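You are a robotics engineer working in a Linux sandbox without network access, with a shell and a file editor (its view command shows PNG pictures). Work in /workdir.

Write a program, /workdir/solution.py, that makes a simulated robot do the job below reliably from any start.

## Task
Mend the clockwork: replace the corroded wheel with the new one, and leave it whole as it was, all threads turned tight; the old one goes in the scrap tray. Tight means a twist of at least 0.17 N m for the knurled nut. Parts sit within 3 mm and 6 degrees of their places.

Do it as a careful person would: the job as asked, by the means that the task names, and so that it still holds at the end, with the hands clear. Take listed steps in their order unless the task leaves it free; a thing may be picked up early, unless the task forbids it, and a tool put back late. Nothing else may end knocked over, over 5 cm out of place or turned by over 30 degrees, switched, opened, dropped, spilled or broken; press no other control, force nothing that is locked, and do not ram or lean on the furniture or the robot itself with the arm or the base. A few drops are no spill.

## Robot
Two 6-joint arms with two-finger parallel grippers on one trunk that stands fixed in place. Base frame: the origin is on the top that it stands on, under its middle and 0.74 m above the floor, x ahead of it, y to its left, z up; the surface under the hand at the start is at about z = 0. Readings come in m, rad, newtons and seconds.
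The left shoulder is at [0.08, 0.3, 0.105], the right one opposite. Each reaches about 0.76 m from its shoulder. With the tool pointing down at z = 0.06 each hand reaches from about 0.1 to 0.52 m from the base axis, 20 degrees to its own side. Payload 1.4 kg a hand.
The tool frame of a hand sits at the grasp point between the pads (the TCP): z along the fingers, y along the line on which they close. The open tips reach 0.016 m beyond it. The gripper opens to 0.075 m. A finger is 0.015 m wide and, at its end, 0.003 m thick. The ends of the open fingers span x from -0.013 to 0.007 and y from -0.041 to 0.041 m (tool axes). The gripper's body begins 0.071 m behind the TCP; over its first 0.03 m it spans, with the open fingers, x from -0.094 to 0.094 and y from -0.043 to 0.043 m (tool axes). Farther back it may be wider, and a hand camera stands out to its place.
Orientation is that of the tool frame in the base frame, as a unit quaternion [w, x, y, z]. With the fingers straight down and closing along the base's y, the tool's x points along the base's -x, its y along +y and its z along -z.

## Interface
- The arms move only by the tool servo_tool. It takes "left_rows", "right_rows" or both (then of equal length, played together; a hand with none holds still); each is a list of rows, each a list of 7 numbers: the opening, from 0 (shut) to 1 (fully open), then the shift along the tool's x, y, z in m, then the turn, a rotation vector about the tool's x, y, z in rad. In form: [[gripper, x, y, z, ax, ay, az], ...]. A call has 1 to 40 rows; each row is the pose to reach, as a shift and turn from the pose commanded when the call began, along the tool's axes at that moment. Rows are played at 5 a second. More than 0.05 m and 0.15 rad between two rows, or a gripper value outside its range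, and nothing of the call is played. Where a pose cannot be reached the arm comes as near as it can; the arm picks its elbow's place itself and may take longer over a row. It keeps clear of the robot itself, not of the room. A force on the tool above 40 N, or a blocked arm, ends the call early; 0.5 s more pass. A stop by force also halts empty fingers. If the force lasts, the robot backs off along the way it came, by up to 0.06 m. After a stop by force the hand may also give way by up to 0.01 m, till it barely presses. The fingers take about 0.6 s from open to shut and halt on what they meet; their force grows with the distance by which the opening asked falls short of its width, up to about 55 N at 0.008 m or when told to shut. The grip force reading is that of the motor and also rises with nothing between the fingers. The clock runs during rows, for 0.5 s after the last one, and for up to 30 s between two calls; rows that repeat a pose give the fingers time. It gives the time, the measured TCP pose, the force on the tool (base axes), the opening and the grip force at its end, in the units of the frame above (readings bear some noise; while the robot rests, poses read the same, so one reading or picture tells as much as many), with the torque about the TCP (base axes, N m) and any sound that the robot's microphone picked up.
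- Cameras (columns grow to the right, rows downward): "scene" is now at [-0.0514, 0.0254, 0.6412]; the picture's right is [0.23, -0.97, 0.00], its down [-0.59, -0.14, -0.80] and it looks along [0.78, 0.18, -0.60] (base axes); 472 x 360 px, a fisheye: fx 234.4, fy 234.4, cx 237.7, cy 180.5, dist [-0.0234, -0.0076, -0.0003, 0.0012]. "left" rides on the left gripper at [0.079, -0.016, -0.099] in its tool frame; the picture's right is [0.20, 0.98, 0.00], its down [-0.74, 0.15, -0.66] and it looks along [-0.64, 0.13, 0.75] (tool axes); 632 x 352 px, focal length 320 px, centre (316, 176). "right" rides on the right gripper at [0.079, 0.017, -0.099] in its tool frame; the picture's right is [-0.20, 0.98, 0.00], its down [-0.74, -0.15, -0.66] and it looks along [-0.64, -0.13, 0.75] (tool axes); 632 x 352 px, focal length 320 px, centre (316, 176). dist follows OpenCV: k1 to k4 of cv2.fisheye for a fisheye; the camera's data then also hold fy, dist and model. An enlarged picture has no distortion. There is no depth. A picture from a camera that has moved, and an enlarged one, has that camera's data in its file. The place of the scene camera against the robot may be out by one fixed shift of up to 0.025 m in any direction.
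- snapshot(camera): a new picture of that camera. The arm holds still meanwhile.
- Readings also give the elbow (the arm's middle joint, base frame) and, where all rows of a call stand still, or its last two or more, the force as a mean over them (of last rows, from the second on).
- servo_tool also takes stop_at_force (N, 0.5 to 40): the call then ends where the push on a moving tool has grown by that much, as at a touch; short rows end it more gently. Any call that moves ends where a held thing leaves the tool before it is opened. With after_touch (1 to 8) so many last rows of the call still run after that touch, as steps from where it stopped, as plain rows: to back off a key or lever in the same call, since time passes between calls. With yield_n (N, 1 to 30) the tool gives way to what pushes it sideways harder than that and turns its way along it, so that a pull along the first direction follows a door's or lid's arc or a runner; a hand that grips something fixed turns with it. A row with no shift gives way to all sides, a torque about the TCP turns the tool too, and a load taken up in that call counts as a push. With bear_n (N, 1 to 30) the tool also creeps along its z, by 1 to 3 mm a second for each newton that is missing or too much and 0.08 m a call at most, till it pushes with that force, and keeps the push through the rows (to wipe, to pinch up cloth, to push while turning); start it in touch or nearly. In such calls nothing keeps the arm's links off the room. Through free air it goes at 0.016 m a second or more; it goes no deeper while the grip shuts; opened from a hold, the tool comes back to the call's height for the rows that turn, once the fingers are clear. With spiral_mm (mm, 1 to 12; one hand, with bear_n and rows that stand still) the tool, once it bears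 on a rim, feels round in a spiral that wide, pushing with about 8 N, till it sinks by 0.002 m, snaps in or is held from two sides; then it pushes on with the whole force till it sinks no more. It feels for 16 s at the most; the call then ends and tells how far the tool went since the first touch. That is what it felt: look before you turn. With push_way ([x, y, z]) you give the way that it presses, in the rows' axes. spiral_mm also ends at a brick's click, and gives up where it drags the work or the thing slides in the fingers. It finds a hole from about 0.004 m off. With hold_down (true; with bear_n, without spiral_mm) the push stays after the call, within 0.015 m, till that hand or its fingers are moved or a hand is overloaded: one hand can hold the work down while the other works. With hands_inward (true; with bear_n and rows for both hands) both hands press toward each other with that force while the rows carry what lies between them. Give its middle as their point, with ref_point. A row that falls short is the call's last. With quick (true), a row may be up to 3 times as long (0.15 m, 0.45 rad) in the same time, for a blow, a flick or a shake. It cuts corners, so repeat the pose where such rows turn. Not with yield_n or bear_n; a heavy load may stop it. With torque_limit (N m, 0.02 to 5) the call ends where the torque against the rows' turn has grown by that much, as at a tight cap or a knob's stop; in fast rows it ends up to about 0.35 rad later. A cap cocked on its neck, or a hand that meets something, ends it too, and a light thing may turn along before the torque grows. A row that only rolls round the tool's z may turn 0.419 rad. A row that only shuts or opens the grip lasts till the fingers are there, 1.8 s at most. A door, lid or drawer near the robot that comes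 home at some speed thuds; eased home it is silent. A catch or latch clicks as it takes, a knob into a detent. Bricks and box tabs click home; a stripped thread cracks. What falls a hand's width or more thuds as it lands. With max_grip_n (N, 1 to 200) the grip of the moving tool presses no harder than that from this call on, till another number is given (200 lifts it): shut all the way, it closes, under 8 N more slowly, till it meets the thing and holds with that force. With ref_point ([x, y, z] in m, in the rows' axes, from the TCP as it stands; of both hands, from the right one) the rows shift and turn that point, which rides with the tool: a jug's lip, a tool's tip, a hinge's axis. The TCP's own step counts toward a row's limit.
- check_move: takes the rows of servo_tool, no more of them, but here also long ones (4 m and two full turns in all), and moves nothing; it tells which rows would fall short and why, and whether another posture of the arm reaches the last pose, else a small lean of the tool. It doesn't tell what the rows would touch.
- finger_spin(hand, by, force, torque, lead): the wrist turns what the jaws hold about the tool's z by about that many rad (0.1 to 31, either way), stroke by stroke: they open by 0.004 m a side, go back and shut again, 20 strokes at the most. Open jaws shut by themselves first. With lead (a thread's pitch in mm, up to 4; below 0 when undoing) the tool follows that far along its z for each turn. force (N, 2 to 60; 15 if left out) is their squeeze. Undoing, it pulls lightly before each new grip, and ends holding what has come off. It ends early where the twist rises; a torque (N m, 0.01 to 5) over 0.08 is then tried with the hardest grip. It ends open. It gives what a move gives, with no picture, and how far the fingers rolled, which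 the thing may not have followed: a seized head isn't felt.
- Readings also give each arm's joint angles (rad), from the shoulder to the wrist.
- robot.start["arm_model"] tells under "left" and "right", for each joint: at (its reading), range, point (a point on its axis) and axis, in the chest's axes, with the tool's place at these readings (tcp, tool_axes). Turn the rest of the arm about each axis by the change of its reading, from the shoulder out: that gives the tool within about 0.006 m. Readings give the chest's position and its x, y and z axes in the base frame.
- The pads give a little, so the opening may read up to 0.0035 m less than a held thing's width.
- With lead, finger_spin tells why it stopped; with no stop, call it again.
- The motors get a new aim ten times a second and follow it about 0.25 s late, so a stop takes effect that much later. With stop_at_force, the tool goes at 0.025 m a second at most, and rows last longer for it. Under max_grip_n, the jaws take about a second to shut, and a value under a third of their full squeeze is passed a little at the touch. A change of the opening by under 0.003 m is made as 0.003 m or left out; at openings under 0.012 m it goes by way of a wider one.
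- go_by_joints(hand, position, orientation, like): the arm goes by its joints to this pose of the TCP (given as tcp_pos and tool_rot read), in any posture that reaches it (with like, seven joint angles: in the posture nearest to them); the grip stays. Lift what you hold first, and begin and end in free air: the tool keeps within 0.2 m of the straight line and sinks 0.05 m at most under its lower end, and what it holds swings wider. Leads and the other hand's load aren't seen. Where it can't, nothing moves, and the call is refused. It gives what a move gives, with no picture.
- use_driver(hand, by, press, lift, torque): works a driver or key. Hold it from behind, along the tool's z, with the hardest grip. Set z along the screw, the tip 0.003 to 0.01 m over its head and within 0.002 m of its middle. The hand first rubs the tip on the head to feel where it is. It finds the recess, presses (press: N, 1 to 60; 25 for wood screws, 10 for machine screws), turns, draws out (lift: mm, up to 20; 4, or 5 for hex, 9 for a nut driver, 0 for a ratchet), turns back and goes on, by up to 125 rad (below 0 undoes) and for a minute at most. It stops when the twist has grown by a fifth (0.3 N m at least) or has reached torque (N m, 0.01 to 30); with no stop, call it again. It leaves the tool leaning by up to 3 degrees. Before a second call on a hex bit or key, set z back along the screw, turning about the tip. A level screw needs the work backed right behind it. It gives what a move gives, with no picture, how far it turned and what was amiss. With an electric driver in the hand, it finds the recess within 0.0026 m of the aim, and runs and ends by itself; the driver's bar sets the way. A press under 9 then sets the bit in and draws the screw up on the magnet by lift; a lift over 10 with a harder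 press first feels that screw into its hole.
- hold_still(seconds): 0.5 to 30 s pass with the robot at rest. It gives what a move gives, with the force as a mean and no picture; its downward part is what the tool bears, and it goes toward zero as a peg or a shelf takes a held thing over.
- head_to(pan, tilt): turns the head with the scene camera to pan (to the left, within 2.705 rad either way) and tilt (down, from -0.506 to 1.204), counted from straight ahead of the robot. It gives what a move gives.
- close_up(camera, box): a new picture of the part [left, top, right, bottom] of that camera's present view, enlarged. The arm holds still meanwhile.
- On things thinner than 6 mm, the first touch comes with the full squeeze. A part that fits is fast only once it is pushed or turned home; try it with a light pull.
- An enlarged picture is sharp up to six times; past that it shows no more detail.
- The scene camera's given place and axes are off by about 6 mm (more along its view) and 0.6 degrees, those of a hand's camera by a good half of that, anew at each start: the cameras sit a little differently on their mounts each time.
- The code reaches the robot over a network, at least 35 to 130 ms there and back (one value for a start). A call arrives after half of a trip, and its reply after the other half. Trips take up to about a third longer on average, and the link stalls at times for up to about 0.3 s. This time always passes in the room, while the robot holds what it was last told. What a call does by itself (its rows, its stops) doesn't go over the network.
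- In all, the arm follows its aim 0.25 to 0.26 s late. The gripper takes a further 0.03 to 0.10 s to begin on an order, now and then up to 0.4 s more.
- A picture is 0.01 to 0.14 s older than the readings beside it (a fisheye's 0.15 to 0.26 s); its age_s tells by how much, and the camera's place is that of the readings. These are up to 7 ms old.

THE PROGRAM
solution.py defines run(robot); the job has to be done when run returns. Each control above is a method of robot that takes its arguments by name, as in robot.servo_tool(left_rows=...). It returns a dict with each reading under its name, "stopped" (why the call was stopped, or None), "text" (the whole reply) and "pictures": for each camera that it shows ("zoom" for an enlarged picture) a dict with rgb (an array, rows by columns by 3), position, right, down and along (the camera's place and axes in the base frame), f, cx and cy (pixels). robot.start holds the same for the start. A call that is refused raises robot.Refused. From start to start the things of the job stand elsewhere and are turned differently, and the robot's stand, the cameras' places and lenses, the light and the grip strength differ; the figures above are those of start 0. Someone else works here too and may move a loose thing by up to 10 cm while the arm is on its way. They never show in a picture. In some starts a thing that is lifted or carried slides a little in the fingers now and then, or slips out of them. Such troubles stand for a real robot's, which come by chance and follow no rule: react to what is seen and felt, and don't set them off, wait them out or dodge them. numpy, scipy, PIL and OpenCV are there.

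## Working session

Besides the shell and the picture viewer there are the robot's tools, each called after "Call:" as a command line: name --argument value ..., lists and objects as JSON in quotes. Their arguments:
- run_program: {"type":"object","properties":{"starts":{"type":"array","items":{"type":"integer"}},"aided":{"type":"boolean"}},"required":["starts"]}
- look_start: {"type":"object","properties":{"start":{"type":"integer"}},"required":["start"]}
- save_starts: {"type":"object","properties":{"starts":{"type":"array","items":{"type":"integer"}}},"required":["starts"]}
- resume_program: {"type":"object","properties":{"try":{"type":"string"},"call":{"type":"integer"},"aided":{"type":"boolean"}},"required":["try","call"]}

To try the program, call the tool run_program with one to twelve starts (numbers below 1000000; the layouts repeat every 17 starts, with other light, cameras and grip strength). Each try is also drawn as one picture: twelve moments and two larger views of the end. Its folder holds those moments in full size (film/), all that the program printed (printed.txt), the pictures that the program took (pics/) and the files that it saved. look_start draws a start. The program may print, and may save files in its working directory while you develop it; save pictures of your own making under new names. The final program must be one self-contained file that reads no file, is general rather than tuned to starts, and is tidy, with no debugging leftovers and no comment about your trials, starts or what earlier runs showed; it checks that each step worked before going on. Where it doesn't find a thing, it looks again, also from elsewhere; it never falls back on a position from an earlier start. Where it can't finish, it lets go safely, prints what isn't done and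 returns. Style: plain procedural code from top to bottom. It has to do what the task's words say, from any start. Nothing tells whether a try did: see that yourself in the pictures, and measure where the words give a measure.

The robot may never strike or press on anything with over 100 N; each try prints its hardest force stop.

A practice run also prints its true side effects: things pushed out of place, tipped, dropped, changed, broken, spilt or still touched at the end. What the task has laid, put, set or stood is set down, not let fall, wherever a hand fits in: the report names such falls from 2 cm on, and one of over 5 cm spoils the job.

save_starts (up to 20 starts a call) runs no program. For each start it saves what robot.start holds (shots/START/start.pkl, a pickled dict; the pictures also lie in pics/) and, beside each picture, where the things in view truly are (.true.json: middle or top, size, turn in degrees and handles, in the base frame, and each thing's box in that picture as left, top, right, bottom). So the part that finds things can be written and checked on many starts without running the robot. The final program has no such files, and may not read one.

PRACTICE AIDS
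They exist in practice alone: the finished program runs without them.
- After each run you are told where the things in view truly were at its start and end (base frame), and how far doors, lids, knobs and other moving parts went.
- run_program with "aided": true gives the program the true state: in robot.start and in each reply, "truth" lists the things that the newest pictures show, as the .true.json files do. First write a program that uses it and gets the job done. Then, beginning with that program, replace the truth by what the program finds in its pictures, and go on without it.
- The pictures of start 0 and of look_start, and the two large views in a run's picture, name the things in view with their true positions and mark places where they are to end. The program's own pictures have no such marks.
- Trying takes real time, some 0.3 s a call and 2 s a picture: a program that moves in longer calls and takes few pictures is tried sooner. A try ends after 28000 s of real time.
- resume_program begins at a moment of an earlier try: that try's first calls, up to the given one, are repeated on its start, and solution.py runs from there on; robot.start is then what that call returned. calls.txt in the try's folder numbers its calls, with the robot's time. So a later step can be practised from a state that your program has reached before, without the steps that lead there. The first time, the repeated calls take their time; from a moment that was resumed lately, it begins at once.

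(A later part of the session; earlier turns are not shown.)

Call:
run_program --starts '[34,35,36,37,38,39,40,47]'

```text
start 34: the program ran to its end; ended at 650 s after 576 calls; force stops 0; side effects: none; picture: runs/019_start34/film.png
truly, at the start (base frame, m): movement stand middle [0.226, 0.327, 0.048], turned -100.0 degrees; third wheel middle [0.227, 0.302, 0.059], turned -100.0 degrees; escape wheel middle [0.207, 0.276, 0.066], turned -100.0 degrees; new wheel middle [0.214, 0.09, 0.013], turned -42.0 degrees; dial bridge middle [0.226, 0.327, 0.09], turned -100.0 degrees; knurled nut middle [0.21, 0.24, 0.091], turned -100.0 degrees; corroded wheel middle [0.215, 0.338, 0.052], turned -100.0 degrees; movement scrap top [0.395, 0.48, 0.004], turned -90.0 degrees; card carrier middle [0.39, -0.31, 0.029], turned 0.0 degrees; lens board middle [0.3, -0.31, 0.037], turned 0.0 degrees; scrap tray middle [0.395, 0.48, 0.011], turned -90.0 degrees; eye hood middle [0.199, -0.31, 0.031], turned 0.0 degrees; leaflet middle [0.553, 0.096, 0.133], turned -96.0 degrees; slide rail middle [0.43, -0.595, 0.011], turned -90.0 degrees; peg board middle [0.23, 0.01, 0.012], turned -112.0 degrees; leaflet middle [0.604, -0.585, 0.133], turned -90.0 degrees
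truly, at the end (base frame, m): movement stand middle [0.226, 0.327, 0.048], turned -100.0 degrees; spring barrel middle [0.245, 0.364, 0.043], turned -100.0 degrees; third wheel middle [0.228, 0.302, 0.059], turned -101.0 degrees; escape wheel middle [0.208, 0.276, 0.066], turned -101.0 degrees; new wheel middle [0.216, 0.338, 0.052], turned 69.0 degrees; dial bridge middle [0.226, 0.327, 0.09], turned -101.0 degrees; knurled nut middle [0.242, 0.413, 0.091], turned -141.0 degrees; knurled nut middle [0.21, 0.24, 0.091], turned 103.0 degrees; corroded wheel middle [0.399, 0.485, 0.017], turned -131.0 degrees; movement scrap top [0.395, 0.48, 0.004], turned -90.0 degrees; dividing fin middle [0.19, -0.45, 0.03], turned -90.0 degrees; eye hood middle [0.199, -0.31, 0.031], turned 0.0 degrees; lens board middle [0.3, -0.31, 0.037], turned 0.0 degrees; scrap tray middle [0.395, 0.48, 0.011], turned -90.0 degrees; card carrier middle [0.39, -0.31, 0.029], turned 0.0 degrees; dinner candle middle [0.4, 0.65, 0.038], turned -90.0 degrees
done at 650 s

start 35: the program ran to its end; ended at 346 s after 310 calls; force stops 0; side effects: none; picture: runs/019_start35/film.png
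truly, at the start (base frame, m): movement stand middle [0.367, 0.141, 0.048], turned -86.0 degrees; spring barrel middle [0.377, 0.181, 0.043], turned -86.0 degrees; third wheel middle [0.375, 0.118, 0.059], turned -86.0 degrees; escape wheel middle [0.361, 0.087, 0.066], turned -86.0 degrees; new wheel middle [0.198, -0.023, 0.013], turned 52.0 degrees; dial bridge middle [0.367, 0.141, 0.09], turned -86.0 degrees; knurled nut middle [0.362, 0.229, 0.091], turned -86.0 degrees; knurled nut middle [0.373, 0.053, 0.091], turned -86.0 degrees; corroded wheel middle [0.355, 0.149, 0.052], turned -86.0 degrees; movement scrap top [0.445, 0.38, 0.004], turned -90.0 degrees; scrap tray middle [0.445, 0.38, 0.011], turned -90.0 degrees; lens board middle [0.35, -0.41, 0.037], turned 0.0 degrees; card carrier middle [0.44, -0.41, 0.029], turned 0.0 degrees; peg board middle [0.33, -0.175, 0.012], turned -90.0 degrees; eye hood middle [0.249, -0.41, 0.031], turned 0.0 degrees; dinner candle middle [0.45, 0.55, 0.038], turned -90.0 degrees
truly, at the end (base frame, m): movement stand middle [0.367, 0.141, 0.048], turned -86.0 degrees; spring barrel middle [0.377, 0.181, 0.043], turned -86.0 degrees; third wheel middle [0.274, 0.306, 0.013], turned -52.0 degrees; escape wheel middle [0.261, 0.091, 0.013], turned 146.0 degrees; new wheel middle [0.282, 0.004, 0.013], turned -169.0 degrees; dial bridge middle [0.223, 0.156, 0.008], turned -104.0 degrees; knurled nut middle [0.338, 0.32, 0.007], turned -59.0 degrees; knurled nut middle [0.26, 0.042, 0.007], turned 136.0 degrees; corroded wheel middle [0.446, 0.387, 0.017], turned -43.0 degrees; movement scrap top [0.445, 0.38, 0.004], turned -90.0 degrees; dividing fin middle [0.24, -0.55, 0.03], turned -90.0 degrees; eye hood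 middle [0.249, -0.41, 0.031], turned 0.0 degrees; drip pan middle [0.24, 0.561, 0.005], turned -90.0 degrees; short candle cup middle [0.34, 0.565, 0.018], turned -90.0 degrees; lens board middle [0.35, -0.41, 0.037], turned 0.0 degrees; short candle cup middle [0.34, 0.64, 0.018], turned -90.0 degrees
new wheel: the arm was stopped
new wheel: it is nowhere to be seen
new wheel: it is nowhere to be seen
new wheel: it is nowhere to be seen
new wheel: it is not where it was
new wheel: it is nowhere to be seen
GAVE UP new wheel

start 36: the program ran to its end; ended at 357 s after 258 calls; force stops 0; side effects: none; picture: runs/019_start36/film.png
truly, at the start (base frame, m): movement stand middle [0.387, 0.112, 0.048], turned -46.0 degrees; spring barrel middle [0.368, 0.149, 0.043], turned -46.0 degrees; third wheel middle [0.407, 0.099, 0.059], turned -46.0 degrees; escape wheel middle [0.417, 0.067, 0.066], turned -46.0 degrees; new wheel middle [0.081, -0.16, 0.013], turned -22.0 degrees; dial bridge middle [0.387, 0.112, 0.09], turned -46.0 degrees; knurled nut middle [0.326, 0.176, 0.091], turned -46.0 degrees; knurled nut middle [0.447, 0.048, 0.091], turned -46.0 degrees; corroded wheel middle [0.372, 0.11, 0.052], turned -46.0 degrees; movement scrap top [0.445, 0.43, 0.004], turned -90.0 degrees; lens board middle [0.35, -0.36, 0.037], turned 0.0 degrees; card carrier middle [0.44, -0.36, 0.029], turned 0.0 degrees; scrap tray middle [0.445, 0.43, 0.011], turned -90.0 degrees; eye hood middle [0.249, -0.36, 0.031], turned 0.0 degrees; leaflet middle [0.658, 0.199, 0.133], turned -93.0 degrees; peg board middle [0.209, -0.105, 0.012], turned -78.0 degrees
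truly, at the end (base frame, m): movement stand middle [0.387, 0.112, 0.048], turned -46.0 degrees; spring barrel middle [0.368, 0.149, 0.043], turned -46.0 degrees; third wheel middle [0.267, 0.344, 0.013], turned -27.0 degrees; escape wheel middle [0.324, 0.284, 0.013], turned 75.0 degrees; new wheel middle [0.081, -0.16, 0.013], turned -22.0 degrees; knurled nut middle [0.276, 0.228, 0.007], turned 41.0 degrees; corroded wheel middle [0.448, 0.431, 0.017], turned 5.0 degrees; movement scrap top [0.445, 0.43, 0.004], turned -90.0 degrees; peg board middle [0.209, -0.105, 0.012], turned -78.0 degrees; dividing fin middle [0.24, -0.5, 0.03], turned -90.0 degrees; lens board middle [0.35, -0.36, 0.037], turned 0.0 degrees; card carrier middle [0.44, -0.36, 0.029], turned 0.0 degrees; slide rail middle [0.48, -0.645, 0.011], turned -90.0 degrees
second nut: the arm fell short
new wheel: the arm fell short
new wheel: the arm fell short
new wheel: it found no way there; nothing moved
new wheel: the arm fell short
new wheel: it found no way there; nothing moved
new wheel: it found no way there; nothing moved
GAVE UP new wheel

start 37: the program ran to its end; ended at 416 s after 372 calls; force stops 0; side effects: none; picture: runs/019_start37/film.png
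truly, at the start (base frame, m): movement stand middle [0.265, -0.02, 0.048], turned -122.0 degrees; spring barrel middle [0.297, 0.007, 0.043], turned -122.0 degrees; third wheel middle [0.258, -0.043, 0.059], turned -122.0 degrees; escape wheel middle [0.229, -0.06, 0.066], turned -122.0 degrees; new wheel middle [0.346, -0.207, 0.013], turned 60.0 degrees; dial bridge middle [0.265, -0.02, 0.09], turned -122.0 degrees; knurled nut middle [0.312, 0.054, 0.091], turned -122.0 degrees; knurled nut middle [0.218, -0.094, 0.091], turned -122.0 degrees; corroded wheel middle [0.26, -0.006, 0.052], turned -122.0 degrees; movement scrap top [0.395, 0.23, 0.004], turned -90.0 degrees; scrap tray middle [0.395, 0.23, 0.011], turned -90.0 degrees; dinner candle middle [0.4, 0.4, 0.038], turned -90.0 degrees; peg board middle [0.28, -0.325, 0.012], turned -90.0 degrees; dinner candle middle [0.4, 0.46, 0.038], turned -90.0 degrees; candle holder block middle [0.4, 0.46, 0.011], turned -90.0 degrees; dinner candle middle [0.4, 0.52, 0.038], turned -90.0 degrees
truly, at the end (base frame, m): movement stand middle [0.265, -0.02, 0.048], turned -122.0 degrees; spring barrel middle [0.297, 0.007, 0.043], turned -122.0 degrees; third wheel middle [0.258, -0.043, 0.059], turned -119.0 degrees; escape wheel middle [0.229, -0.06, 0.066], turned -122.0 degrees; new wheel middle [0.259, -0.006, 0.052], turned 98.0 degrees; dial bridge middle [0.181, 0.175, 0.008], turned 72.0 degrees; knurled nut middle [0.286, 0.164, 0.007], turned -94.0 degrees; knurled nut middle [0.245, -0.199, 0.007], turned -141.0 degrees; corroded wheel middle [0.398, 0.235, 0.017], turned -76.0 degrees; eye hood middle [0.199, -0.56, 0.031], turned 0.0 degrees; lens board middle [0.3, -0.56, 0.037], turned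 0.0 degrees; scrap tray middle [0.395, 0.23, 0.011], turned -90.0 degrees; dividing fin middle [0.19, -0.7, 0.03], turned -90.0 degrees; drip pan middle [0.19, 0.411, 0.005], turned -90.0 degrees; peg board middle [0.28, -0.325, 0.012], turned -90.0 degrees; short candle cup middle [0.29, 0.415, 0.018], turned -90.0 degrees
bridge: it is not where it was
bridge: out of reach
bridge: out of reach
bridge: out of reach
bridge: out of reach
bridge: out of reach
GAVE UP bridge

start 38: the program ran to its end; ended at 621 s after 491 calls; force stops 0; side effects: none; picture: runs/019_start38/film.png
truly, at the start (base frame, m): movement stand middle [0.328, 0.098, 0.048], turned -90.0 degrees; spring barrel middle [0.34, 0.138, 0.043], turned -90.0 degrees; third wheel middle [0.334, 0.075, 0.059], turned -90.0 degrees; escape wheel middle [0.319, 0.045, 0.066], turned -90.0 degrees; new wheel middle [0.11, -0.069, 0.013], turned -179.0 degrees; dial bridge middle [0.328, 0.098, 0.09], turned -90.0 degrees; knurled nut middle [0.328, 0.186, 0.091], turned -90.0 degrees; knurled nut middle [0.328, 0.01, 0.091], turned -90.0 degrees; corroded wheel middle [0.316, 0.107, 0.052], turned -90.0 degrees; movement scrap top [0.395, 0.43, 0.004], turned -90.0 degrees; card carrier middle [0.39, -0.36, 0.029], turned 0.0 degrees; lens board middle [0.3, -0.36, 0.037], turned 0.0 degrees; scrap tray middle [0.395, 0.43, 0.011], turned -90.0 degrees; eye hood middle [0.199, -0.36, 0.031], turned 0.0 degrees; peg board middle [0.28, -0.125, 0.012], turned -90.0 degrees; leaflet middle [0.591, 0.09, 0.133], turned -93.0 degrees
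truly, at the end (base frame, m): movement stand middle [0.328, 0.098, 0.048], turned -90.0 degrees; spring barrel middle [0.341, 0.138, 0.043], turned -90.0 degrees; third wheel middle [0.334, 0.074, 0.059], turned -91.0 degrees; escape wheel middle [0.319, 0.045, 0.066], turned -90.0 degrees; new wheel middle [0.316, 0.107, 0.052], turned -133.0 degrees; dial bridge middle [0.328, 0.099, 0.09], turned -91.0 degrees; knurled nut middle [0.329, 0.186, 0.091], turned 119.0 degrees; knurled nut middle [0.328, 0.01, 0.091], turned 170.0 degrees; corroded wheel middle [0.397, 0.438, 0.017], turned -34.0 degrees; movement scrap top [0.395, 0.43, 0.004], turned -90.0 degrees; dividing fin middle [0.19, -0.5, 0.03], turned -90.0 degrees; eye hood middle [0.199, -0.36, 0.031], turned 0.0 degrees; lens board middle [0.3, -0.36, 0.037], turned 0.0 degrees; scrap tray middle [0.395, 0.43, 0.011], turned -90.0 degrees; dinner candle middle [0.4, 0.6, 0.038], turned -90.0 degrees; card carrier middle [0.39, -0.36, 0.029], turned 0.0 degrees
second nut: the arm fell short
done at 621 s

start 39: the program ran to its end; ended at 338 s after 273 calls; force stops 0; side effects: none; picture: runs/019_start39/film.png
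truly, at the start (base frame, m): movement stand middle [0.275, 0.239, 0.048], turned -112.0 degrees; spring barrel middle [0.301, 0.271, 0.043], turned -112.0 degrees; third wheel middle [0.272, 0.214, 0.059], turned -112.0 degrees; escape wheel middle [0.247, 0.193, 0.066], turned -112.0 degrees; new wheel middle [0.168, 0.002, 0.013], turned -52.0 degrees; dial bridge middle [0.275, 0.239, 0.09], turned -112.0 degrees; knurled nut middle [0.308, 0.32, 0.091], turned -112.0 degrees; knurled nut middle [0.242, 0.157, 0.091], turned -112.0 degrees; corroded wheel middle [0.267, 0.251, 0.052], turned -112.0 degrees; movement scrap top [0.445, 0.53, 0.004], turned -90.0 degrees; lens board middle [0.35, -0.26, 0.037], turned 0.0 degrees; card carrier middle [0.44, -0.26, 0.029], turned 0.0 degrees; eye hood middle [0.249, -0.26, 0.031], turned 0.0 degrees; dividing fin middle [0.24, -0.4, 0.03], turned -90.0 degrees; scrap tray middle [0.445, 0.53, 0.011], turned -90.0 degrees; leaflet middle [0.643, 0.158, 0.133], turned -88.0 degrees
truly, at the end (base frame, m): movement stand middle [0.275, 0.239, 0.048], turned -112.0 degrees; spring barrel middle [0.301, 0.271, 0.043], turned -112.0 degrees; third wheel middle [0.273, 0.215, 0.059], turned -113.0 degrees; escape wheel middle [0.07, 0.055, 0.013], turned 140.0 degrees; new wheel middle [0.268, 0.252, 0.052], turned 5.0 degrees; dial bridge middle [0.377, 0.109, 0.008], turned -150.0 degrees; knurled nut middle [0.314, 0.421, 0.007], turned -77.0 degrees; knurled nut middle [0.203, 0.089, 0.007], turned 0.0 degrees; corroded wheel middle [0.448, 0.535, 0.017], turned 1.0 degrees; movement scrap top [0.445, 0.53, 0.004], turned -90.0 degrees; dividing fin middle [0.24, -0.4, 0.03], turned -90.0 degrees; eye hood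 middle [0.249, -0.26, 0.031], turned 0.0 degrees; lens board middle [0.35, -0.26, 0.037], turned 0.0 degrees; scrap tray middle [0.445, 0.53, 0.011], turned -90.0 degrees; slide rail middle [0.48, -0.545, 0.011], turned -90.0 degrees; card carrier middle [0.44, -0.26, 0.029], turned 0.0 degrees
escape wheel: it is not where it was
escape wheel: out of reach
escape wheel: out of reach
escape wheel: out of reach
escape wheel: out of reach
escape wheel: out of reach
GAVE UP escape wheel

start 40: the program ran to its end; ended at 666 s after 553 calls; force stops 1, the hardest at 40 N; side effects: none; picture: runs/019_start40/film.png
truly, at the start (base frame, m): movement stand middle [0.3, -0.017, 0.048], turned -82.0 degrees; spring barrel middle [0.307, 0.025, 0.043], turned -82.0 degrees; escape wheel middle [0.298, -0.071, 0.066], turned -82.0 degrees; new wheel middle [0.176, -0.239, 0.014], turned 113.0 degrees; dial bridge middle [0.3, -0.017, 0.09], turned -82.0 degrees; knurled nut middle [0.288, 0.071, 0.091], turned -82.0 degrees; knurled nut middle [0.312, -0.104, 0.091], turned -82.0 degrees; corroded wheel middle [0.287, -0.009, 0.052], turned -82.0 degrees; movement scrap top [0.445, 0.28, 0.004], turned -90.0 degrees; scrap tray middle [0.445, 0.28, 0.011], turned -90.0 degrees; peg board middle [0.291, -0.27, 0.012], turned -116.0 degrees; dinner candle middle [0.45, 0.45, 0.038], turned -90.0 degrees; short candle cup middle [0.34, 0.465, 0.018], turned -90.0 degrees; dinner candle middle [0.45, 0.51, 0.038], turned -90.0 degrees; lens board middle [0.35, -0.51, 0.037], turned 0.0 degrees; card carrier middle [0.44, -0.51, 0.029], turned 0.0 degrees
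truly, at the end (base frame, m): movement stand middle [0.3, -0.017, 0.048], turned -82.0 degrees; spring barrel middle [0.307, 0.025, 0.043], turned -82.0 degrees; third wheel middle [0.31, -0.039, 0.059], turned 24.0 degrees; escape wheel middle [0.299, -0.07, 0.066], turned -82.0 degrees; new wheel middle [0.287, -0.009, 0.052], turned -176.0 degrees; dial bridge middle [0.301, -0.016, 0.09], turned 98.0 degrees; knurled nut middle [0.288, 0.071, 0.091], turned 135.0 degrees; knurled nut middle [0.313, -0.104, 0.091], turned -104.0 degrees; corroded wheel middle [0.447, 0.285, 0.017], turned -31.0 degrees; movement scrap top [0.445, 0.28, 0.004], turned -90.0 degrees; eye hood middle [0.249, -0.51, 0.031], turned 0.0 degrees; drip pan middle [0.24, 0.461, 0.005], turned -90.0 degrees; drip pan middle [0.24, 0.543, 0.005], turned -90.0 degrees; dividing fin middle [0.24, -0.65, 0.03], turned -90.0 degrees; short candle cup middle [0.34, 0.465, 0.018], turned -90.0 degrees; lens board middle [0.35, -0.51, 0.037], turned 0.0 degrees
bridge: the arm was stopped
second nut: the arm fell short
done at 666 s

start 47: the program ran to its end; ended at 714 s after 634 calls; force stops 0; side effects: none; picture: runs/019_start47/film.png
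truly, at the start (base frame, m): movement stand middle [0.414, 0.149, 0.048], turned -88.0 degrees; spring barrel middle [0.425, 0.189, 0.043], turned -88.0 degrees; third wheel middle [0.421, 0.126, 0.059], turned -88.0 degrees; escape wheel middle [0.406, 0.095, 0.066], turned -88.0 degrees; new wheel middle [0.225, 0.278, 0.013], turned -77.0 degrees; dial bridge middle [0.414, 0.149, 0.09], turned -88.0 degrees; knurled nut middle [0.411, 0.237, 0.091], turned -88.0 degrees; knurled nut middle [0.416, 0.061, 0.091], turned -88.0 degrees; corroded wheel middle [0.401, 0.158, 0.052], turned -88.0 degrees; movement scrap top [0.445, 0.53, 0.004], turned -90.0 degrees; lens board middle [0.35, -0.26, 0.037], turned 0.0 degrees; card carrier middle [0.44, -0.26, 0.029], turned 0.0 degrees; eye hood middle [0.249, -0.26, 0.031], turned 0.0 degrees; dividing fin middle [0.24, -0.4, 0.03], turned -90.0 degrees; leaflet middle [0.639, 0.34, 0.133], turned -90.0 degrees; scrap tray middle [0.445, 0.53, 0.011], turned -90.0 degrees
truly, at the end (base frame, m): movement stand middle [0.414, 0.149, 0.048], turned -88.0 degrees; spring barrel middle [0.425, 0.189, 0.043], turned -88.0 degrees; third wheel middle [0.421, 0.125, 0.059], turned -88.0 degrees; escape wheel middle [0.406, 0.095, 0.066], turned -89.0 degrees; new wheel middle [0.401, 0.158, 0.052], turned -137.0 degrees; dial bridge middle [0.413, 0.149, 0.09], turned -88.0 degrees; knurled nut middle [0.412, 0.237, 0.091], turned -113.0 degrees; knurled nut middle [0.416, 0.061, 0.091], turned -92.0 degrees; corroded wheel middle [0.449, 0.535, 0.017], turned 13.0 degrees; movement scrap top [0.445, 0.53, 0.004], turned -90.0 degrees; dividing fin middle [0.24, -0.4, 0.03], turned -90.0 degrees; eye hood middle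 [0.249, -0.26, 0.031], turned 0.0 degrees; lens board middle [0.35, -0.26, 0.037], turned 0.0 degrees; scrap tray middle [0.445, 0.53, 0.011], turned -90.0 degrees; slide rail middle [0.48, -0.545, 0.011], turned -90.0 degrees; card carrier middle [0.44, -0.26, 0.029], turned 0.0 degrees
second nut: the arm fell short
second nut: it does not go on
done at 714 s
```

```bash
cd /workdir/runs; ls -la --time-style=full-iso 019_start*/v001.jpg 019_start*/trace.txt | awk '{print $7,$9}' | cut -c1-8,19- | tr '\n' ' '; echo; for s in 35 40; do echo "#### $s"; grep -n -B7 -A3 "MISHAP" 019_start$s/trace.txt | cut -c1-175 | head -34; done
```

```text
06:11:36 019_start34/trace.txt 05:56:32 019_start34/v001.jpg 06:05:49 019_start35/trace.txt 05:56:00 019_start35/v001.jpg 06:05:05 019_start36/trace.txt 05:56:00 019_start36/v001.jpg 06:06:20 019_start37/trace.txt 05:55:58 019_start37/v001.jpg 06:10:02 019_start38/trace.txt 05:56:02 019_start38/v001.jpg 06:04:47 019_start39/trace.txt 05:56:33 019_start39/v001.jpg 06:11:00 019_start40/trace.txt 05:56:39 019_start40/v001.jpg 06:11:59 019_start47/trace.txt 05:56:37 019_start47/v001.jpg 
#### 35
113-[179 260s] v049 new wheel  s 0.89 n 249 d [-0.6 -0.1 -0.3] [ 0.1 -0.1 -0. ]
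114-[181 261s] v050 new wheel  s 0.89 n 230 d [ 0.1  0.2 -0.4] [0.  0.  0.1]
115-[183 262s] v051 new wheel  s 0.84 n 205 d [-0.3 -0.2  0.1] [-0.1 -0.1  0.1]
116-[185 264s] shut on new wheel left stand-frame [ 154.6 -179.7   30.2] lag [-0.8  0.7  0.7] tilt [-0.2 -0. ] q6 -0.01 F [ 0.5 -1.   0.5] M [0.05 0.02 0.01] w 0.0125
117-[187 266s] v052 new wheel  s 0.86 n 173 d [0.5 0.7 0.2] [-0.  -0.2 -0.2]
118-[188 267s] STOPPED servo_tool stopped in row 3 (left hand): the held thing left the tool; the commanded pose is now the measured one
119-[188 267s] servo_tool heard: thud | stopped in row 3 (left hand): the held thing left the tool; the commanded pose is now the measured one
120:[188 267s] MISHAP new wheel the arm was stopped
121-[199 274s] v053 head stand  s 0.69 n 576 d [-0.1  0.4 -1. ] [ -0.6   0.3 179.8]
122-[200 274s] v054 new wheel  s 0.39 n 249 d [-3.6 -0.2  6.3] [ 0.7  0.4 10.8]
123-[201 274s] v055 new wheel  s 0.24 n 249 d [ 0.4 -2.4 -1.1] [ 3.1 -3.9 13.8]
--
126-[203 274s] search new wheel None stand [ 0.3588  0.1479  0.      0.      0.     -1.5058] tray [0.4392 0.3904]
127-[212 281s] v058 head stand  s 0.67 n 576 d [-0.3  0.9  0.4] [ -0.7   0.3 179.8]
128-[213 281s] v059 new wheel  s 0.38 n 249 d [-3.8 -0.2  6.2] [ 0.7  0.4 10.8]
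129-[214 281s] v060 new wheel  s 0.24 n 249 d [-1.2 -0.2  2.8] [ 3.6 -3.  13.8]
130-[215 281s] v061 new wheel  s 0.16 n 254 d [-3.4 -1.6  2.6] [  6.5 -18.4  49.5]
131-[216 281s] v062 new wheel  s 0.22 n 252 d [-0.7  0.6  2.8] [-3.5 -4.1 37.8]
132-[216 281s] search new wheel None stand [ 0.3583  0.1477  0.      0.      0.     -1.5057] tray [0.4392 0.3904]
133:[216 281s] MISHAP new wheel it is nowhere to be seen
134-[225 288s] v063 head stand  s 0.69 n 576 d [-0.1  0.5 -0.3] [ -0.6   0.3 179.8]
135-[226 288s] v064 new wheel  s 0.39 n 249 d [-3.8 -0.2  6.6] [ 0.8  0.6 10.9]
136-[227 288s] v065 new wheel  s 0.25 n 250 d [-2.   1.2  6. ] [ 3.5 -3.7 15. ]
--
139-[229 288s] search new wheel None stand [ 0.3587  0.1479  0.      0.      0.     -1.5057] tray [0.4392 0.3896]
140-[238 295s] v068 head stand  s 0.68 n 576 d [-0.3  0.9  0.3] [ -0.6   0.3 179.8]
141-[239 295s] v069 new wheel  s 0.40 n 249 d [-3.1 -0.2  5.1] [ 0.7  0.  10.9]
142-[240 295s] v070 new wheel  s 0.24 n 249 d [ 0.5 -3.  -2.5] [ 2.7 -2.4 13.8]
143-[241 295s] v071 new wheel  s 0.15 n 248 d [ 0.6 -2.1  4. ] [ 4.2 -3.6 30.7]
144-[242 295s] v072 new wheel  s 0.21 n 252 d [-1.6 -0.6  5.4] [-2.9 -3.2 37.6]
145-[242 295s] search new wheel None stand [ 0.3583  0.1477  0.      0.      0.     -1.5059] tray [0.4392 0.3904]
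146:[242 295s] MISHAP new wheel it is nowhere to be seen
147-[251 302s] v073 head stand  s 0.69 n 576 d [-0.1  0.5 -0.2] [ -0.6   0.3 179.8]
148-[252 302s] v074 new wheel  s 0.38 n 249 d [-3.9 -0.2  6.6] [ 0.9  0.6 10.9]
#### 40
68-[95 187s] v028 stand right s 0.67 n 646 d [1.2 1.  0. ] [ 0.  -0.1 -0.1]
69-[97 189s] v029 stand right s 0.66 n 657 d [ 0.  -0.2 -0.1] [-0.1  0.   0. ]
70-[100 192s] shut on bridge right stand-frame [  0.6  -1.3 105.4] lag [-0.8  0.7 -1.5] tilt [-0.2  0. ] q6 0.58 F [-1.1 -1.5  0. ] M [ 0.05 -0.04 -0.04] w 0.0528
71-[102 193s] v030 bridge  s 0.81 n 161 d [0.9 0.2 0.1] [0.4 0.2 0.1]
72-[105 195s] v031 bridge  s 0.78 n 161 d [0.4 0.  0.2] [-0.6  0.2  0.2]
73-[107 198s] STOPPED servo_tool stopped in row 3 (right hand): the force on the tool passed its limit at 40 N (the readings are from after the stop); the commanded pose is no
74-[107 198s] servo_tool stops so far: 1, the hardest at 40 N | stopped in row 3 (right hand): the force on the tool passed its limit at 40 N (the readings are from after the 
75:[107 198s] MISHAP bridge the arm was stopped
76-[108 199s] servo_tool stops so far: 1, the hardest at 40 N
77-[109 200s] servo_tool stops so far: 1, the hardest at 40 N
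78-[110 204s] servo_tool stops so far: 1, the hardest at 40 N
--
611-[523 638s] torque 0.38 lag 0.065
612-[524 638s] servo_tool stops so far: 1, the hardest at 40 N
613-[524 638s] torque 0.42 lag 0.075
614-[525 640s] servo_tool stops so far: 1, the hardest at 40 N
615-[525 640s] torque 0.59 lag 0.072
616-[526 641s] servo_tool right hand out of reach, approached as far as the arm can: row 1 (row 1: the arm can't take that pose from this posture; short by 0.0 m and 0.07 rad)
617-[527 642s] go_by_joints stops so far: 1, the hardest at 40 N
618:[527 642s] MISHAP second nut the arm fell short
619-[528 643s] servo_tool stops so far: 1, the hardest at 40 N
620-[529 644s] servo_tool stops so far: 1, the hardest at 40 N
621-[530 644s] v192 stand right s 0.59 n 413 d [2.4 0.8 0.7] [-0.6  0.4 -0.1]
```

```bash
cd /workdir/dev; wc -l *.py; cat mk; ls /workdir
```

```text
   298 arm.py
    21 ba0.py
    45 ba1.py
    51 ba2.py
    69 ba3.py
    40 base.py
    73 dbg.py
    31 e1.py
    69 e10.py
    18 e11.py
    34 e2.py
    23 e3.py
    22 e4.py
    26 e5.py
    30 e6.py
    36 e7.py
    18 e8.py
    23 e9.py
     8 ed.py
     8 err.py
    27 err2.py
    57 fing.py
    76 fit.py
    14 full.py
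   546 job.py
    34 kin.py
    11 mont.py
    25 ph.py
   170 plan.py
    76 scene.py
    72 shapes.py
    12 t_false.py
    17 t_plan.py
    14 t_reach.py
    21 t_scene.py
    14 util.py
   141 vis.py
  2270 total
#!/bin/sh
cd /workdir/dev; cat vis.py fit.py shapes.py arm.py scene.py plan.py job.py dbg.py $1 > ../solution.py; python3 -m py_compile ../solution.py
__pycache__
dev
dev_old1
pics
runs
shots
solution.py
start0
```

```bash
cd /workdir/dev; cat vis.py fit.py shapes.py
```

```text
import numpy as np, cv2
from scipy.spatial.transform import Rotation


def frame(p=(0, 0, 0), R=None):
    T = np.eye(4)
    T[:3, 3] = p
    if R is not None:
        T[:3, :3] = R
    return T


def rot(v):
    return cv2.Rodrigues(np.asarray(v, float))[0]


def rotvec(R):
    return Rotation.from_matrix(R).as_rotvec()


def flat(x, y, z, yaw=0.0):
    return frame((x, y, z), rot((0, 0, yaw)))


def inv(T):
    return frame(-T[:3, :3].T @ T[:3, 3], T[:3, :3].T)


def apply(T, P):
    return np.asarray(P, float) @ T[:3, :3].T + T[:3, 3]


def unit(v):
    return v / np.maximum(np.linalg.norm(v, axis=-1, keepdims=True), 1e-12)


def ring(r, z, x=0.0, y=0.0, n=40):
    a = (np.arange(n) + 0.5) * 2 * np.pi / n
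    c, s, o = np.cos(a), np.sin(a), np.zeros(n)
    return np.c_[x + r * c, y + r * s, o + z, -s, c, o]


def line(a, b, n):
    a, b = np.array(a, float), np.array(b, float)
    t = (np.arange(n)[:, None] + 0.5) / n
    return np.c_[a + t * (b - a), np.tile(unit(b - a), (n, 1))]


def oblong(hx, hy, z, nx, ny):
    return np.vstack([line((-hx, s * hy, z), (hx, s * hy, z), nx) for s in (-1, 1)]
                     + [line((s * hx, -hy, z), (s * hx, hy, z), ny) for s in (-1, 1)])


def outline(shape, eye):
    """Edge points with tangents of a shape, with the flanks of its cylinders as seen from eye."""
    E = [shape["edges"]]
    for x, y, r, z0, z1, n in shape["cyls"]:
        d = eye[:2] - (x, y)
        if n:
            for s in (-1, 1):
                a = np.arctan2(d[1], d[0]) + s * np.arccos(min(1.0, r / np.hypot(*d)))
                q = (x + r * np.cos(a), y + r * np.sin(a))
                E.append(line((*q, z0), (*q, z1), n))
    return np.vstack(E)


def hidden(P, eye, shape, grow):
    """Which of the points P the solids of a shape, grown by that much, hide from eye."""
    D = eye - P
    D[np.abs(D) < 1e-9] = 1e-9
    out = np.zeros(len(P), bool)
    for x, y, r, z0, z1, _ in shape["cyls"]:
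        ta, tb = (z0 - grow - P[:, 2]) / D[:, 2], (z1 + grow - P[:, 2]) / D[:, 2]
        q = P[:, :2] - (x, y)
        a, b = (D[:, :2] ** 2).sum(1), (q * D[:, :2]).sum(1)
        disc = b * b - a * ((q * q).sum(1) - (r + grow) ** 2)
        w = np.sqrt(np.maximum(disc, 0))
        lo = np.maximum(np.maximum(np.minimum(ta, tb), (-b - w) / a), 0)
        hi = np.minimum(np.minimum(np.maximum(ta, tb), (-b + w) / a), 1)
        out |= (disc > 0) & (lo < hi)
    for hx, hy, z0, z1 in shape["boxes"]:
        ta = (np.array([-hx, -hy, z0]) - grow - P) / D
        tb = (np.array([hx, hy, z1]) + grow - P) / D
        out |= np.maximum(np.minimum(ta, tb).max(1), 0) < np.minimum(np.maximum(ta, tb).min(1), 1)
    return out


def gradients(rgb, blur):
    img = cv2.GaussianBlur(np.log(rgb.astype(np.float32) + 40), (0, 0), blur)
    gx, gy = cv2.Sobel(img, cv2.CV_32F, 1, 0) / 8, cv2.Sobel(img, cv2.CV_32F, 0, 1) / 8
    return np.dstack([(gx * gx).sum(2), (gx * gy).sum(2), (gy * gy).sum(2)])


def view_of(pic):
    """A picture with its camera's pose and its colour gradients."""
    grad = gradients(pic["rgb"], 1.0)
    R = Rotation.from_matrix(np.array([pic["right"], pic["down"], pic["along"]]).T).as_matrix()
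    return {"rgb": pic["rgb"], "grad": grad, "f": pic["f"], "c": np.array([pic["cx"], pic["cy"]]) - 0.5,
            "grain": max(np.sqrt(np.percentile(grad[..., 0] + grad[..., 2], 40)), 0.003),
            "pose": frame(pic["position"], R), "free": np.ones(grad.shape[:2], np.uint8)}


def pixels(view, Q):
    return Q[..., :2] / np.maximum(Q[..., 2:], 1e-3) * view["f"] + view["c"]


def in_sight(view, E, T, blockers):
    """Mask of the edge points E (frame T in the camera) that lie in the picture and are not hidden."""
    Q = apply(T, E[:, :3])
    u = np.round(pixels(view, Q)).astype(int)
    h, w = view["free"].shape
    ok = (Q[:, 2] > 0.02) & (u[:, 0] > 2) & (u[:, 0] < w - 3) & (u[:, 1] > 2) & (u[:, 1] < h - 3)
    ok[ok] = view["free"][u[ok, 1], u[ok, 0]] > 0
    for shape, B, grow in blockers:
        Bi = inv(B)
        ok[ok] = ~hidden(apply(Bi, Q[ok]), Bi[:3, 3], shape, grow)
    return ok


def normals(view, E, T):
    Q = apply(T, E[:, :3])
    u = pixels(view, Q)
    t = unit(pixels(view, Q + 1e-4 * E[:, 3:] @ T[:3, :3].T) - u)
    return Q, u, np.c_[-t[:, 1], t[:, 0]]


def edge_peaks(view, u, n, reach):
    """Offsets and strengths of the picture's edges along the normals n through the pixels u."""
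    s = np.arange(-reach - 1, reach + 2, dtype=np.float32)
    at = (u[:, None] + s[None, :, None] * n[:, None]).astype(np.float32)
    g = cv2.remap(view["grad"], at[..., 0], at[..., 1], cv2.INTER_LINEAR)
    free = cv2.remap(view["free"], at[..., 0], at[..., 1], cv2.INTER_NEAREST)
    nx, ny = n[:, :1], n[:, 1:]
    across = np.maximum(g[..., 0] * nx * nx + 2 * g[..., 1] * nx * ny + g[..., 2] * ny * ny, 1e-12)
    aligned = np.clip((across / (g[..., 0] + g[..., 2] + 1e-12) - 0.7) / 0.2, 0, 1)
    m = np.sqrt(across)
    a, b, c = m[:, :-2], m[:, 1:-1], m[:, 2:]
    peak = (b > a) & (b >= c) & (free[:, 1:-1] > 0)
    offset = s[1:-1] + np.clip(0.5 * (a - c) / np.minimum(a - 2 * b + c, -1e-9), -0.5, 0.5)
    q = (b / (3 * view["grain"])) ** 3
    return offset, peak * aligned[:, 1:-1] * q / (1 + q)


def twist(d):
    return frame(d[:3], rot(d[3:]))


def untwist(T):
    return np.r_[T[:3, 3], rotvec(T[:3, :3])]


def spread(shift, turn):
    """Covariance of a pose from the standard deviations of its shift (m) and its turn (degrees)."""
    return np.diag(np.r_[np.ones(3) * shift, np.radians(np.ones(3) * turn)] ** 2)


def seen_edges(view, parts, T, others):
    """Visible edge points, in the frame T, of the parts (shape, pose in T); others (shape, pose) only hide."""
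    eye = inv(T)[:3, 3]
    E = []
    for part, B in parts:
        e = outline(part, apply(inv(B), eye))
        E.append(np.c_[apply(B, e[:, :3]), e[:, 3:] @ B[:3, :3].T])
    E = np.vstack(E)
    blockers = [(part, T @ B, -0.0003) for part, B in parts] + [(part, B, 0.0005) for part, B in others]
    return E[in_sight(view, E, T, blockers)]


def settle(view, E, T0, C, d, blurs):
    """Draw the edges E, at T0 twisted by d, onto the picture's edges. C is the prior covariance of d."""
    Ci = np.linalg.inv(C)
    for blur in blurs:
        T = T0 @ twist(d)
        Q, u, n = normals(view, E, T)
        offset, strength = edge_peaks(view, u, n, int(2.5 * blur + 2))
        g = view["f"] / Q[:, 2:] * np.c_[n, -(n * Q[:, :2]).sum(1, keepdims=True) / Q[:, 2:]] @ T0[:3, :3]
        J = np.c_[g, np.cross(E[:, :3] @ rot(d[3:]).T, g)]
        step = np.zeros(6)
        for _ in range(4):
            w = strength * np.exp(-0.5 * ((offset - (J @ step)[:, None]) / blur) ** 2)
            total = w.sum(1)
            y = (w * offset).sum(1) / (total + 1e-9)
            JW = J.T * (total / (total + 0.3) / (2 * blur) ** 2)
            H = JW @ J + Ci
            step = np.linalg.solve(H, JW @ y - Ci @ d)
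        d = d + step
    hits = (strength * np.exp(-0.5 * ((offset - (J @ step)[:, None]) / max(blur, 1.0)) ** 2)).max(1)
    return d, np.linalg.inv(H), hits


def fit(view, parts, T0, C, others=(), tries=8, turns=(0.0,)):
    """Best pose in the camera's frame of a group of parts that is expected at T0 with covariance C."""
    rng = np.random.default_rng(1)
    root = np.linalg.cholesky(C)
    fine = 1.0 if view["f"] < 700 else 1.5
    best = {"pose": T0, "cov": C, "score": 0.0, "count": 0, "merit": -np.inf}
    for turn in turns:
        Tk = T0 @ flat(0, 0, 0, turn)
        turned = np.kron(np.eye(2), rot((0, 0, -turn)))
        Ck = turned @ C @ turned.T
        E = seen_edges(view, parts, Tk, others)
        if len(E) < 12:
            continue
        u = pixels(view, apply(Tk, E[:, :3]))
        starts = [np.zeros(6)] + [turned @ root @ rng.normal(size=6) for _ in range(max(tries - 1, 6))]
        wander = np.mean([np.abs(pixels(view, apply(Tk @ twist(d), E[:, :3])) - u).mean() for d in starts[1:]])
        ladder = [b * fine for b in (8, 6, 4, 3, 2, 1.4) if b * fine < 1.5 * wander] + [fine]
        for k, d in enumerate(starts[:tries]):
            d = settle(view, E[::2] if len(E) > 200 else E, Tk, Ck, d, ladder[min(k % 3, len(ladder) - 1):])[0]
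            E1 = seen_edges(view, parts, Tk @ twist(d), others)
            if len(E1) < 12:
                continue
            d, cov, hits = settle(view, E1, Tk, Ck, d, [fine, 0.7 * fine])
            merit = hits.sum() / (len(hits) + 10) - 0.002 * d @ np.linalg.solve(Ck, d)
            if merit > best["merit"]:
                best = {"pose": Tk @ twist(d), "cov": cov, "score": hits.mean(), "count": len(hits), "merit": merit}
    return best


# ---------------------------------------------------------------- the parts (metres, each in its own frame)

SEAT = {"barrel": (-0.040, 0.012, 0.032), "old wheel": (-0.009, -0.0121, 0.039), "new wheel": (-0.009, -0.0121, 0.039),
        "third wheel": (0.0234, 0.0062, 0.046), "escape wheel": (0.0532, -0.0093, 0.053), "bridge": (0.0, 0.0, 0.082),
        "first nut": (-0.088, 0.0, 0.085), "second nut": (0.088, 0.0, 0.085)}
NUTS = ("first nut", "second nut")
PITCH, THREAD = 0.001, 0.0068
POSTS = [SEAT[name][:2] for name in NUTS]
ARBORS = [SEAT[name] for name in ("new wheel", "third wheel", "escape wheel")]


def shape(edges, cyls=(), boxes=(), **more):
    """Edges are points with tangents. The solids are upright cylinders (x, y, radius, foot, top, number of points
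    on each flank) and centred boxes (half length, half width, foot, top)."""
    return {"edges": np.vstack(edges), "cyls": list(cyls), "boxes": list(boxes), **more}


def wheel(r, teeth, holes, circle=0.0, hole=0.0, saw=False):
    def at(k, depth):
        return (r - depth) * np.cos(2 * np.pi * k / teeth), (r - depth) * np.sin(2 * np.pi * k / teeth), 0.011
    edges = [ring(0.007, 0.025, n=24), ring(0.0028, 0.025, n=12)]
    for k in range(teeth):
        edges += ([line(at(k + 0.2, 0), at(k + 1, 0.0021), 3)] if saw else
                  [line(at(k + 0.15, 0), at(k + 0.45, 0), 1), line(at(k + 0.6, 0.0021), at(k + 1, 0.0021), 1)])
    edges += [ring(hole, 0.011, circle * np.cos(a), circle * np.sin(a), int(8 + 2400 * hole))
              for a in np.linspace(0, 2 * np.pi, holes, endpoint=False)]
    return shape(edges, [(0, 0, r - 0.0012, 0.008, 0.011, 0), (0, 0, 0.007, 0.011, 0.025, 6)],
                 radius=r, width=0.014, pad=0.0195, pin=0.022, turns=np.arange(0, 2 * np.pi / np.gcd(teeth, holes), 0.13))


# Of a part that is handled: width and pad tell how wide it is where the pads take it and how high up that is,
# pin how far the pin that it sits on rises above its seat.
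SHAPE = {
    "stand": shape([oblong(0.0999, 0.0499, 0.0267, 60, 30), oblong(0.1101, 0.0598, 0.0215, 30, 16)]
                   + [ring(0.002, 0.0963, x, y, 10) for x, y in POSTS]
                   + [ring(0.0015, z + 0.022, x, y, 8) for x, y, z in ARBORS],
                   [(x, y, 0.0057, 0.027, 0.082, 16) for x, y in POSTS] + [(x, y, 0.003, 0.082, 0.0955, 0) for x, y in POSTS]
                   + [(x, y, 0.0025, z, z + 0.021, 5) for x, y, z in ARBORS]
                   + [(x, y, 0.0046, 0.027, z, 4) for x, y, z in ARBORS]),
    "bridge": shape([oblong(0.0999, 0.0119, 0.0028, 50, 8), ring(0.0252, 0.016, n=60)]
                    + [ring(0.0036, 0.003, x, y, 12) for x, y in POSTS],
                    [(0, 0, 0.027, 0.003, 0.0145, 4)], [(0.0999, 0.0119, 0, 0.0028)],
                    radius=0.027, width=0.054, pad=0.0125, pin=0.0143, turns=[0.0]),
    "tray": {"radius": 0.08},
    "barrel": wheel(0.032, 64, 0), "third wheel": wheel(0.026, 48, 5, 0.015, 0.0049),
    "escape wheel": wheel(0.021, 24, 6, 0.0125, 0.0022, saw=True)}
SHAPE["old wheel"] = SHAPE["new wheel"] = wheel(0.03, 56, 4, 0.017, 0.0068)
SHAPE["first nut"] = SHAPE["second nut"] = shape(
    [ring(0.0033, 0.013, n=20), ring(0.011, 0.013, n=44)], [(0, 0, 0.0118, 0.004, 0.0115, 0)],
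    radius=0.0125, width=0.025, pad=0.0095, pin=0.0113, turns=[0.0])


def finger_edges(width):
    E = []
    for s in (-1, 1):
        def at(x, y, z):
            return x, s * (width / 2 + y), z
        E += [line(at(0.0045, 0.00295, 0.0153), at(0.00495, 0.0074, -0.0113), 16),
              line(at(0.00495, 0.0074, -0.0113), at(0.0051, 0.0172, -0.035), 12),
              line(at(0.0045, 0.0003, 0.016), at(0.0045, 0.0017, 0.016), 4),
              line(at(0.0035, 0.0, 0.016), at(-0.0081, 0.0, 0.0153), 8),
              line(at(-0.0081, 0.0, 0.0153), at(-0.0382, 0.0011, -0.02), 16)]
    return np.vstack(E)


def finger_hulls(width):
    tip = [(0.005, 0, 0.0165), (0.005, 0.003, 0.016), (-0.0085, 0, 0.016), (-0.0085, 0.003, 0.016)]
    waist = [(0.005, 0, -0.0113), (0.005, 0.0075, -0.0113), (-0.031, 0, -0.0113), (-0.031, 0.0075, -0.0113)]
    root = [(0.007, 0, -0.06), (0.007, 0.03, -0.06), (-0.075, 0, -0.06), (-0.075, 0.03, -0.06)]
    return [(np.array(h) + (0, width / 2, 0)) * (1, s, 1) for h in (tip + waist, waist + root) for s in (-1, 1)]
```

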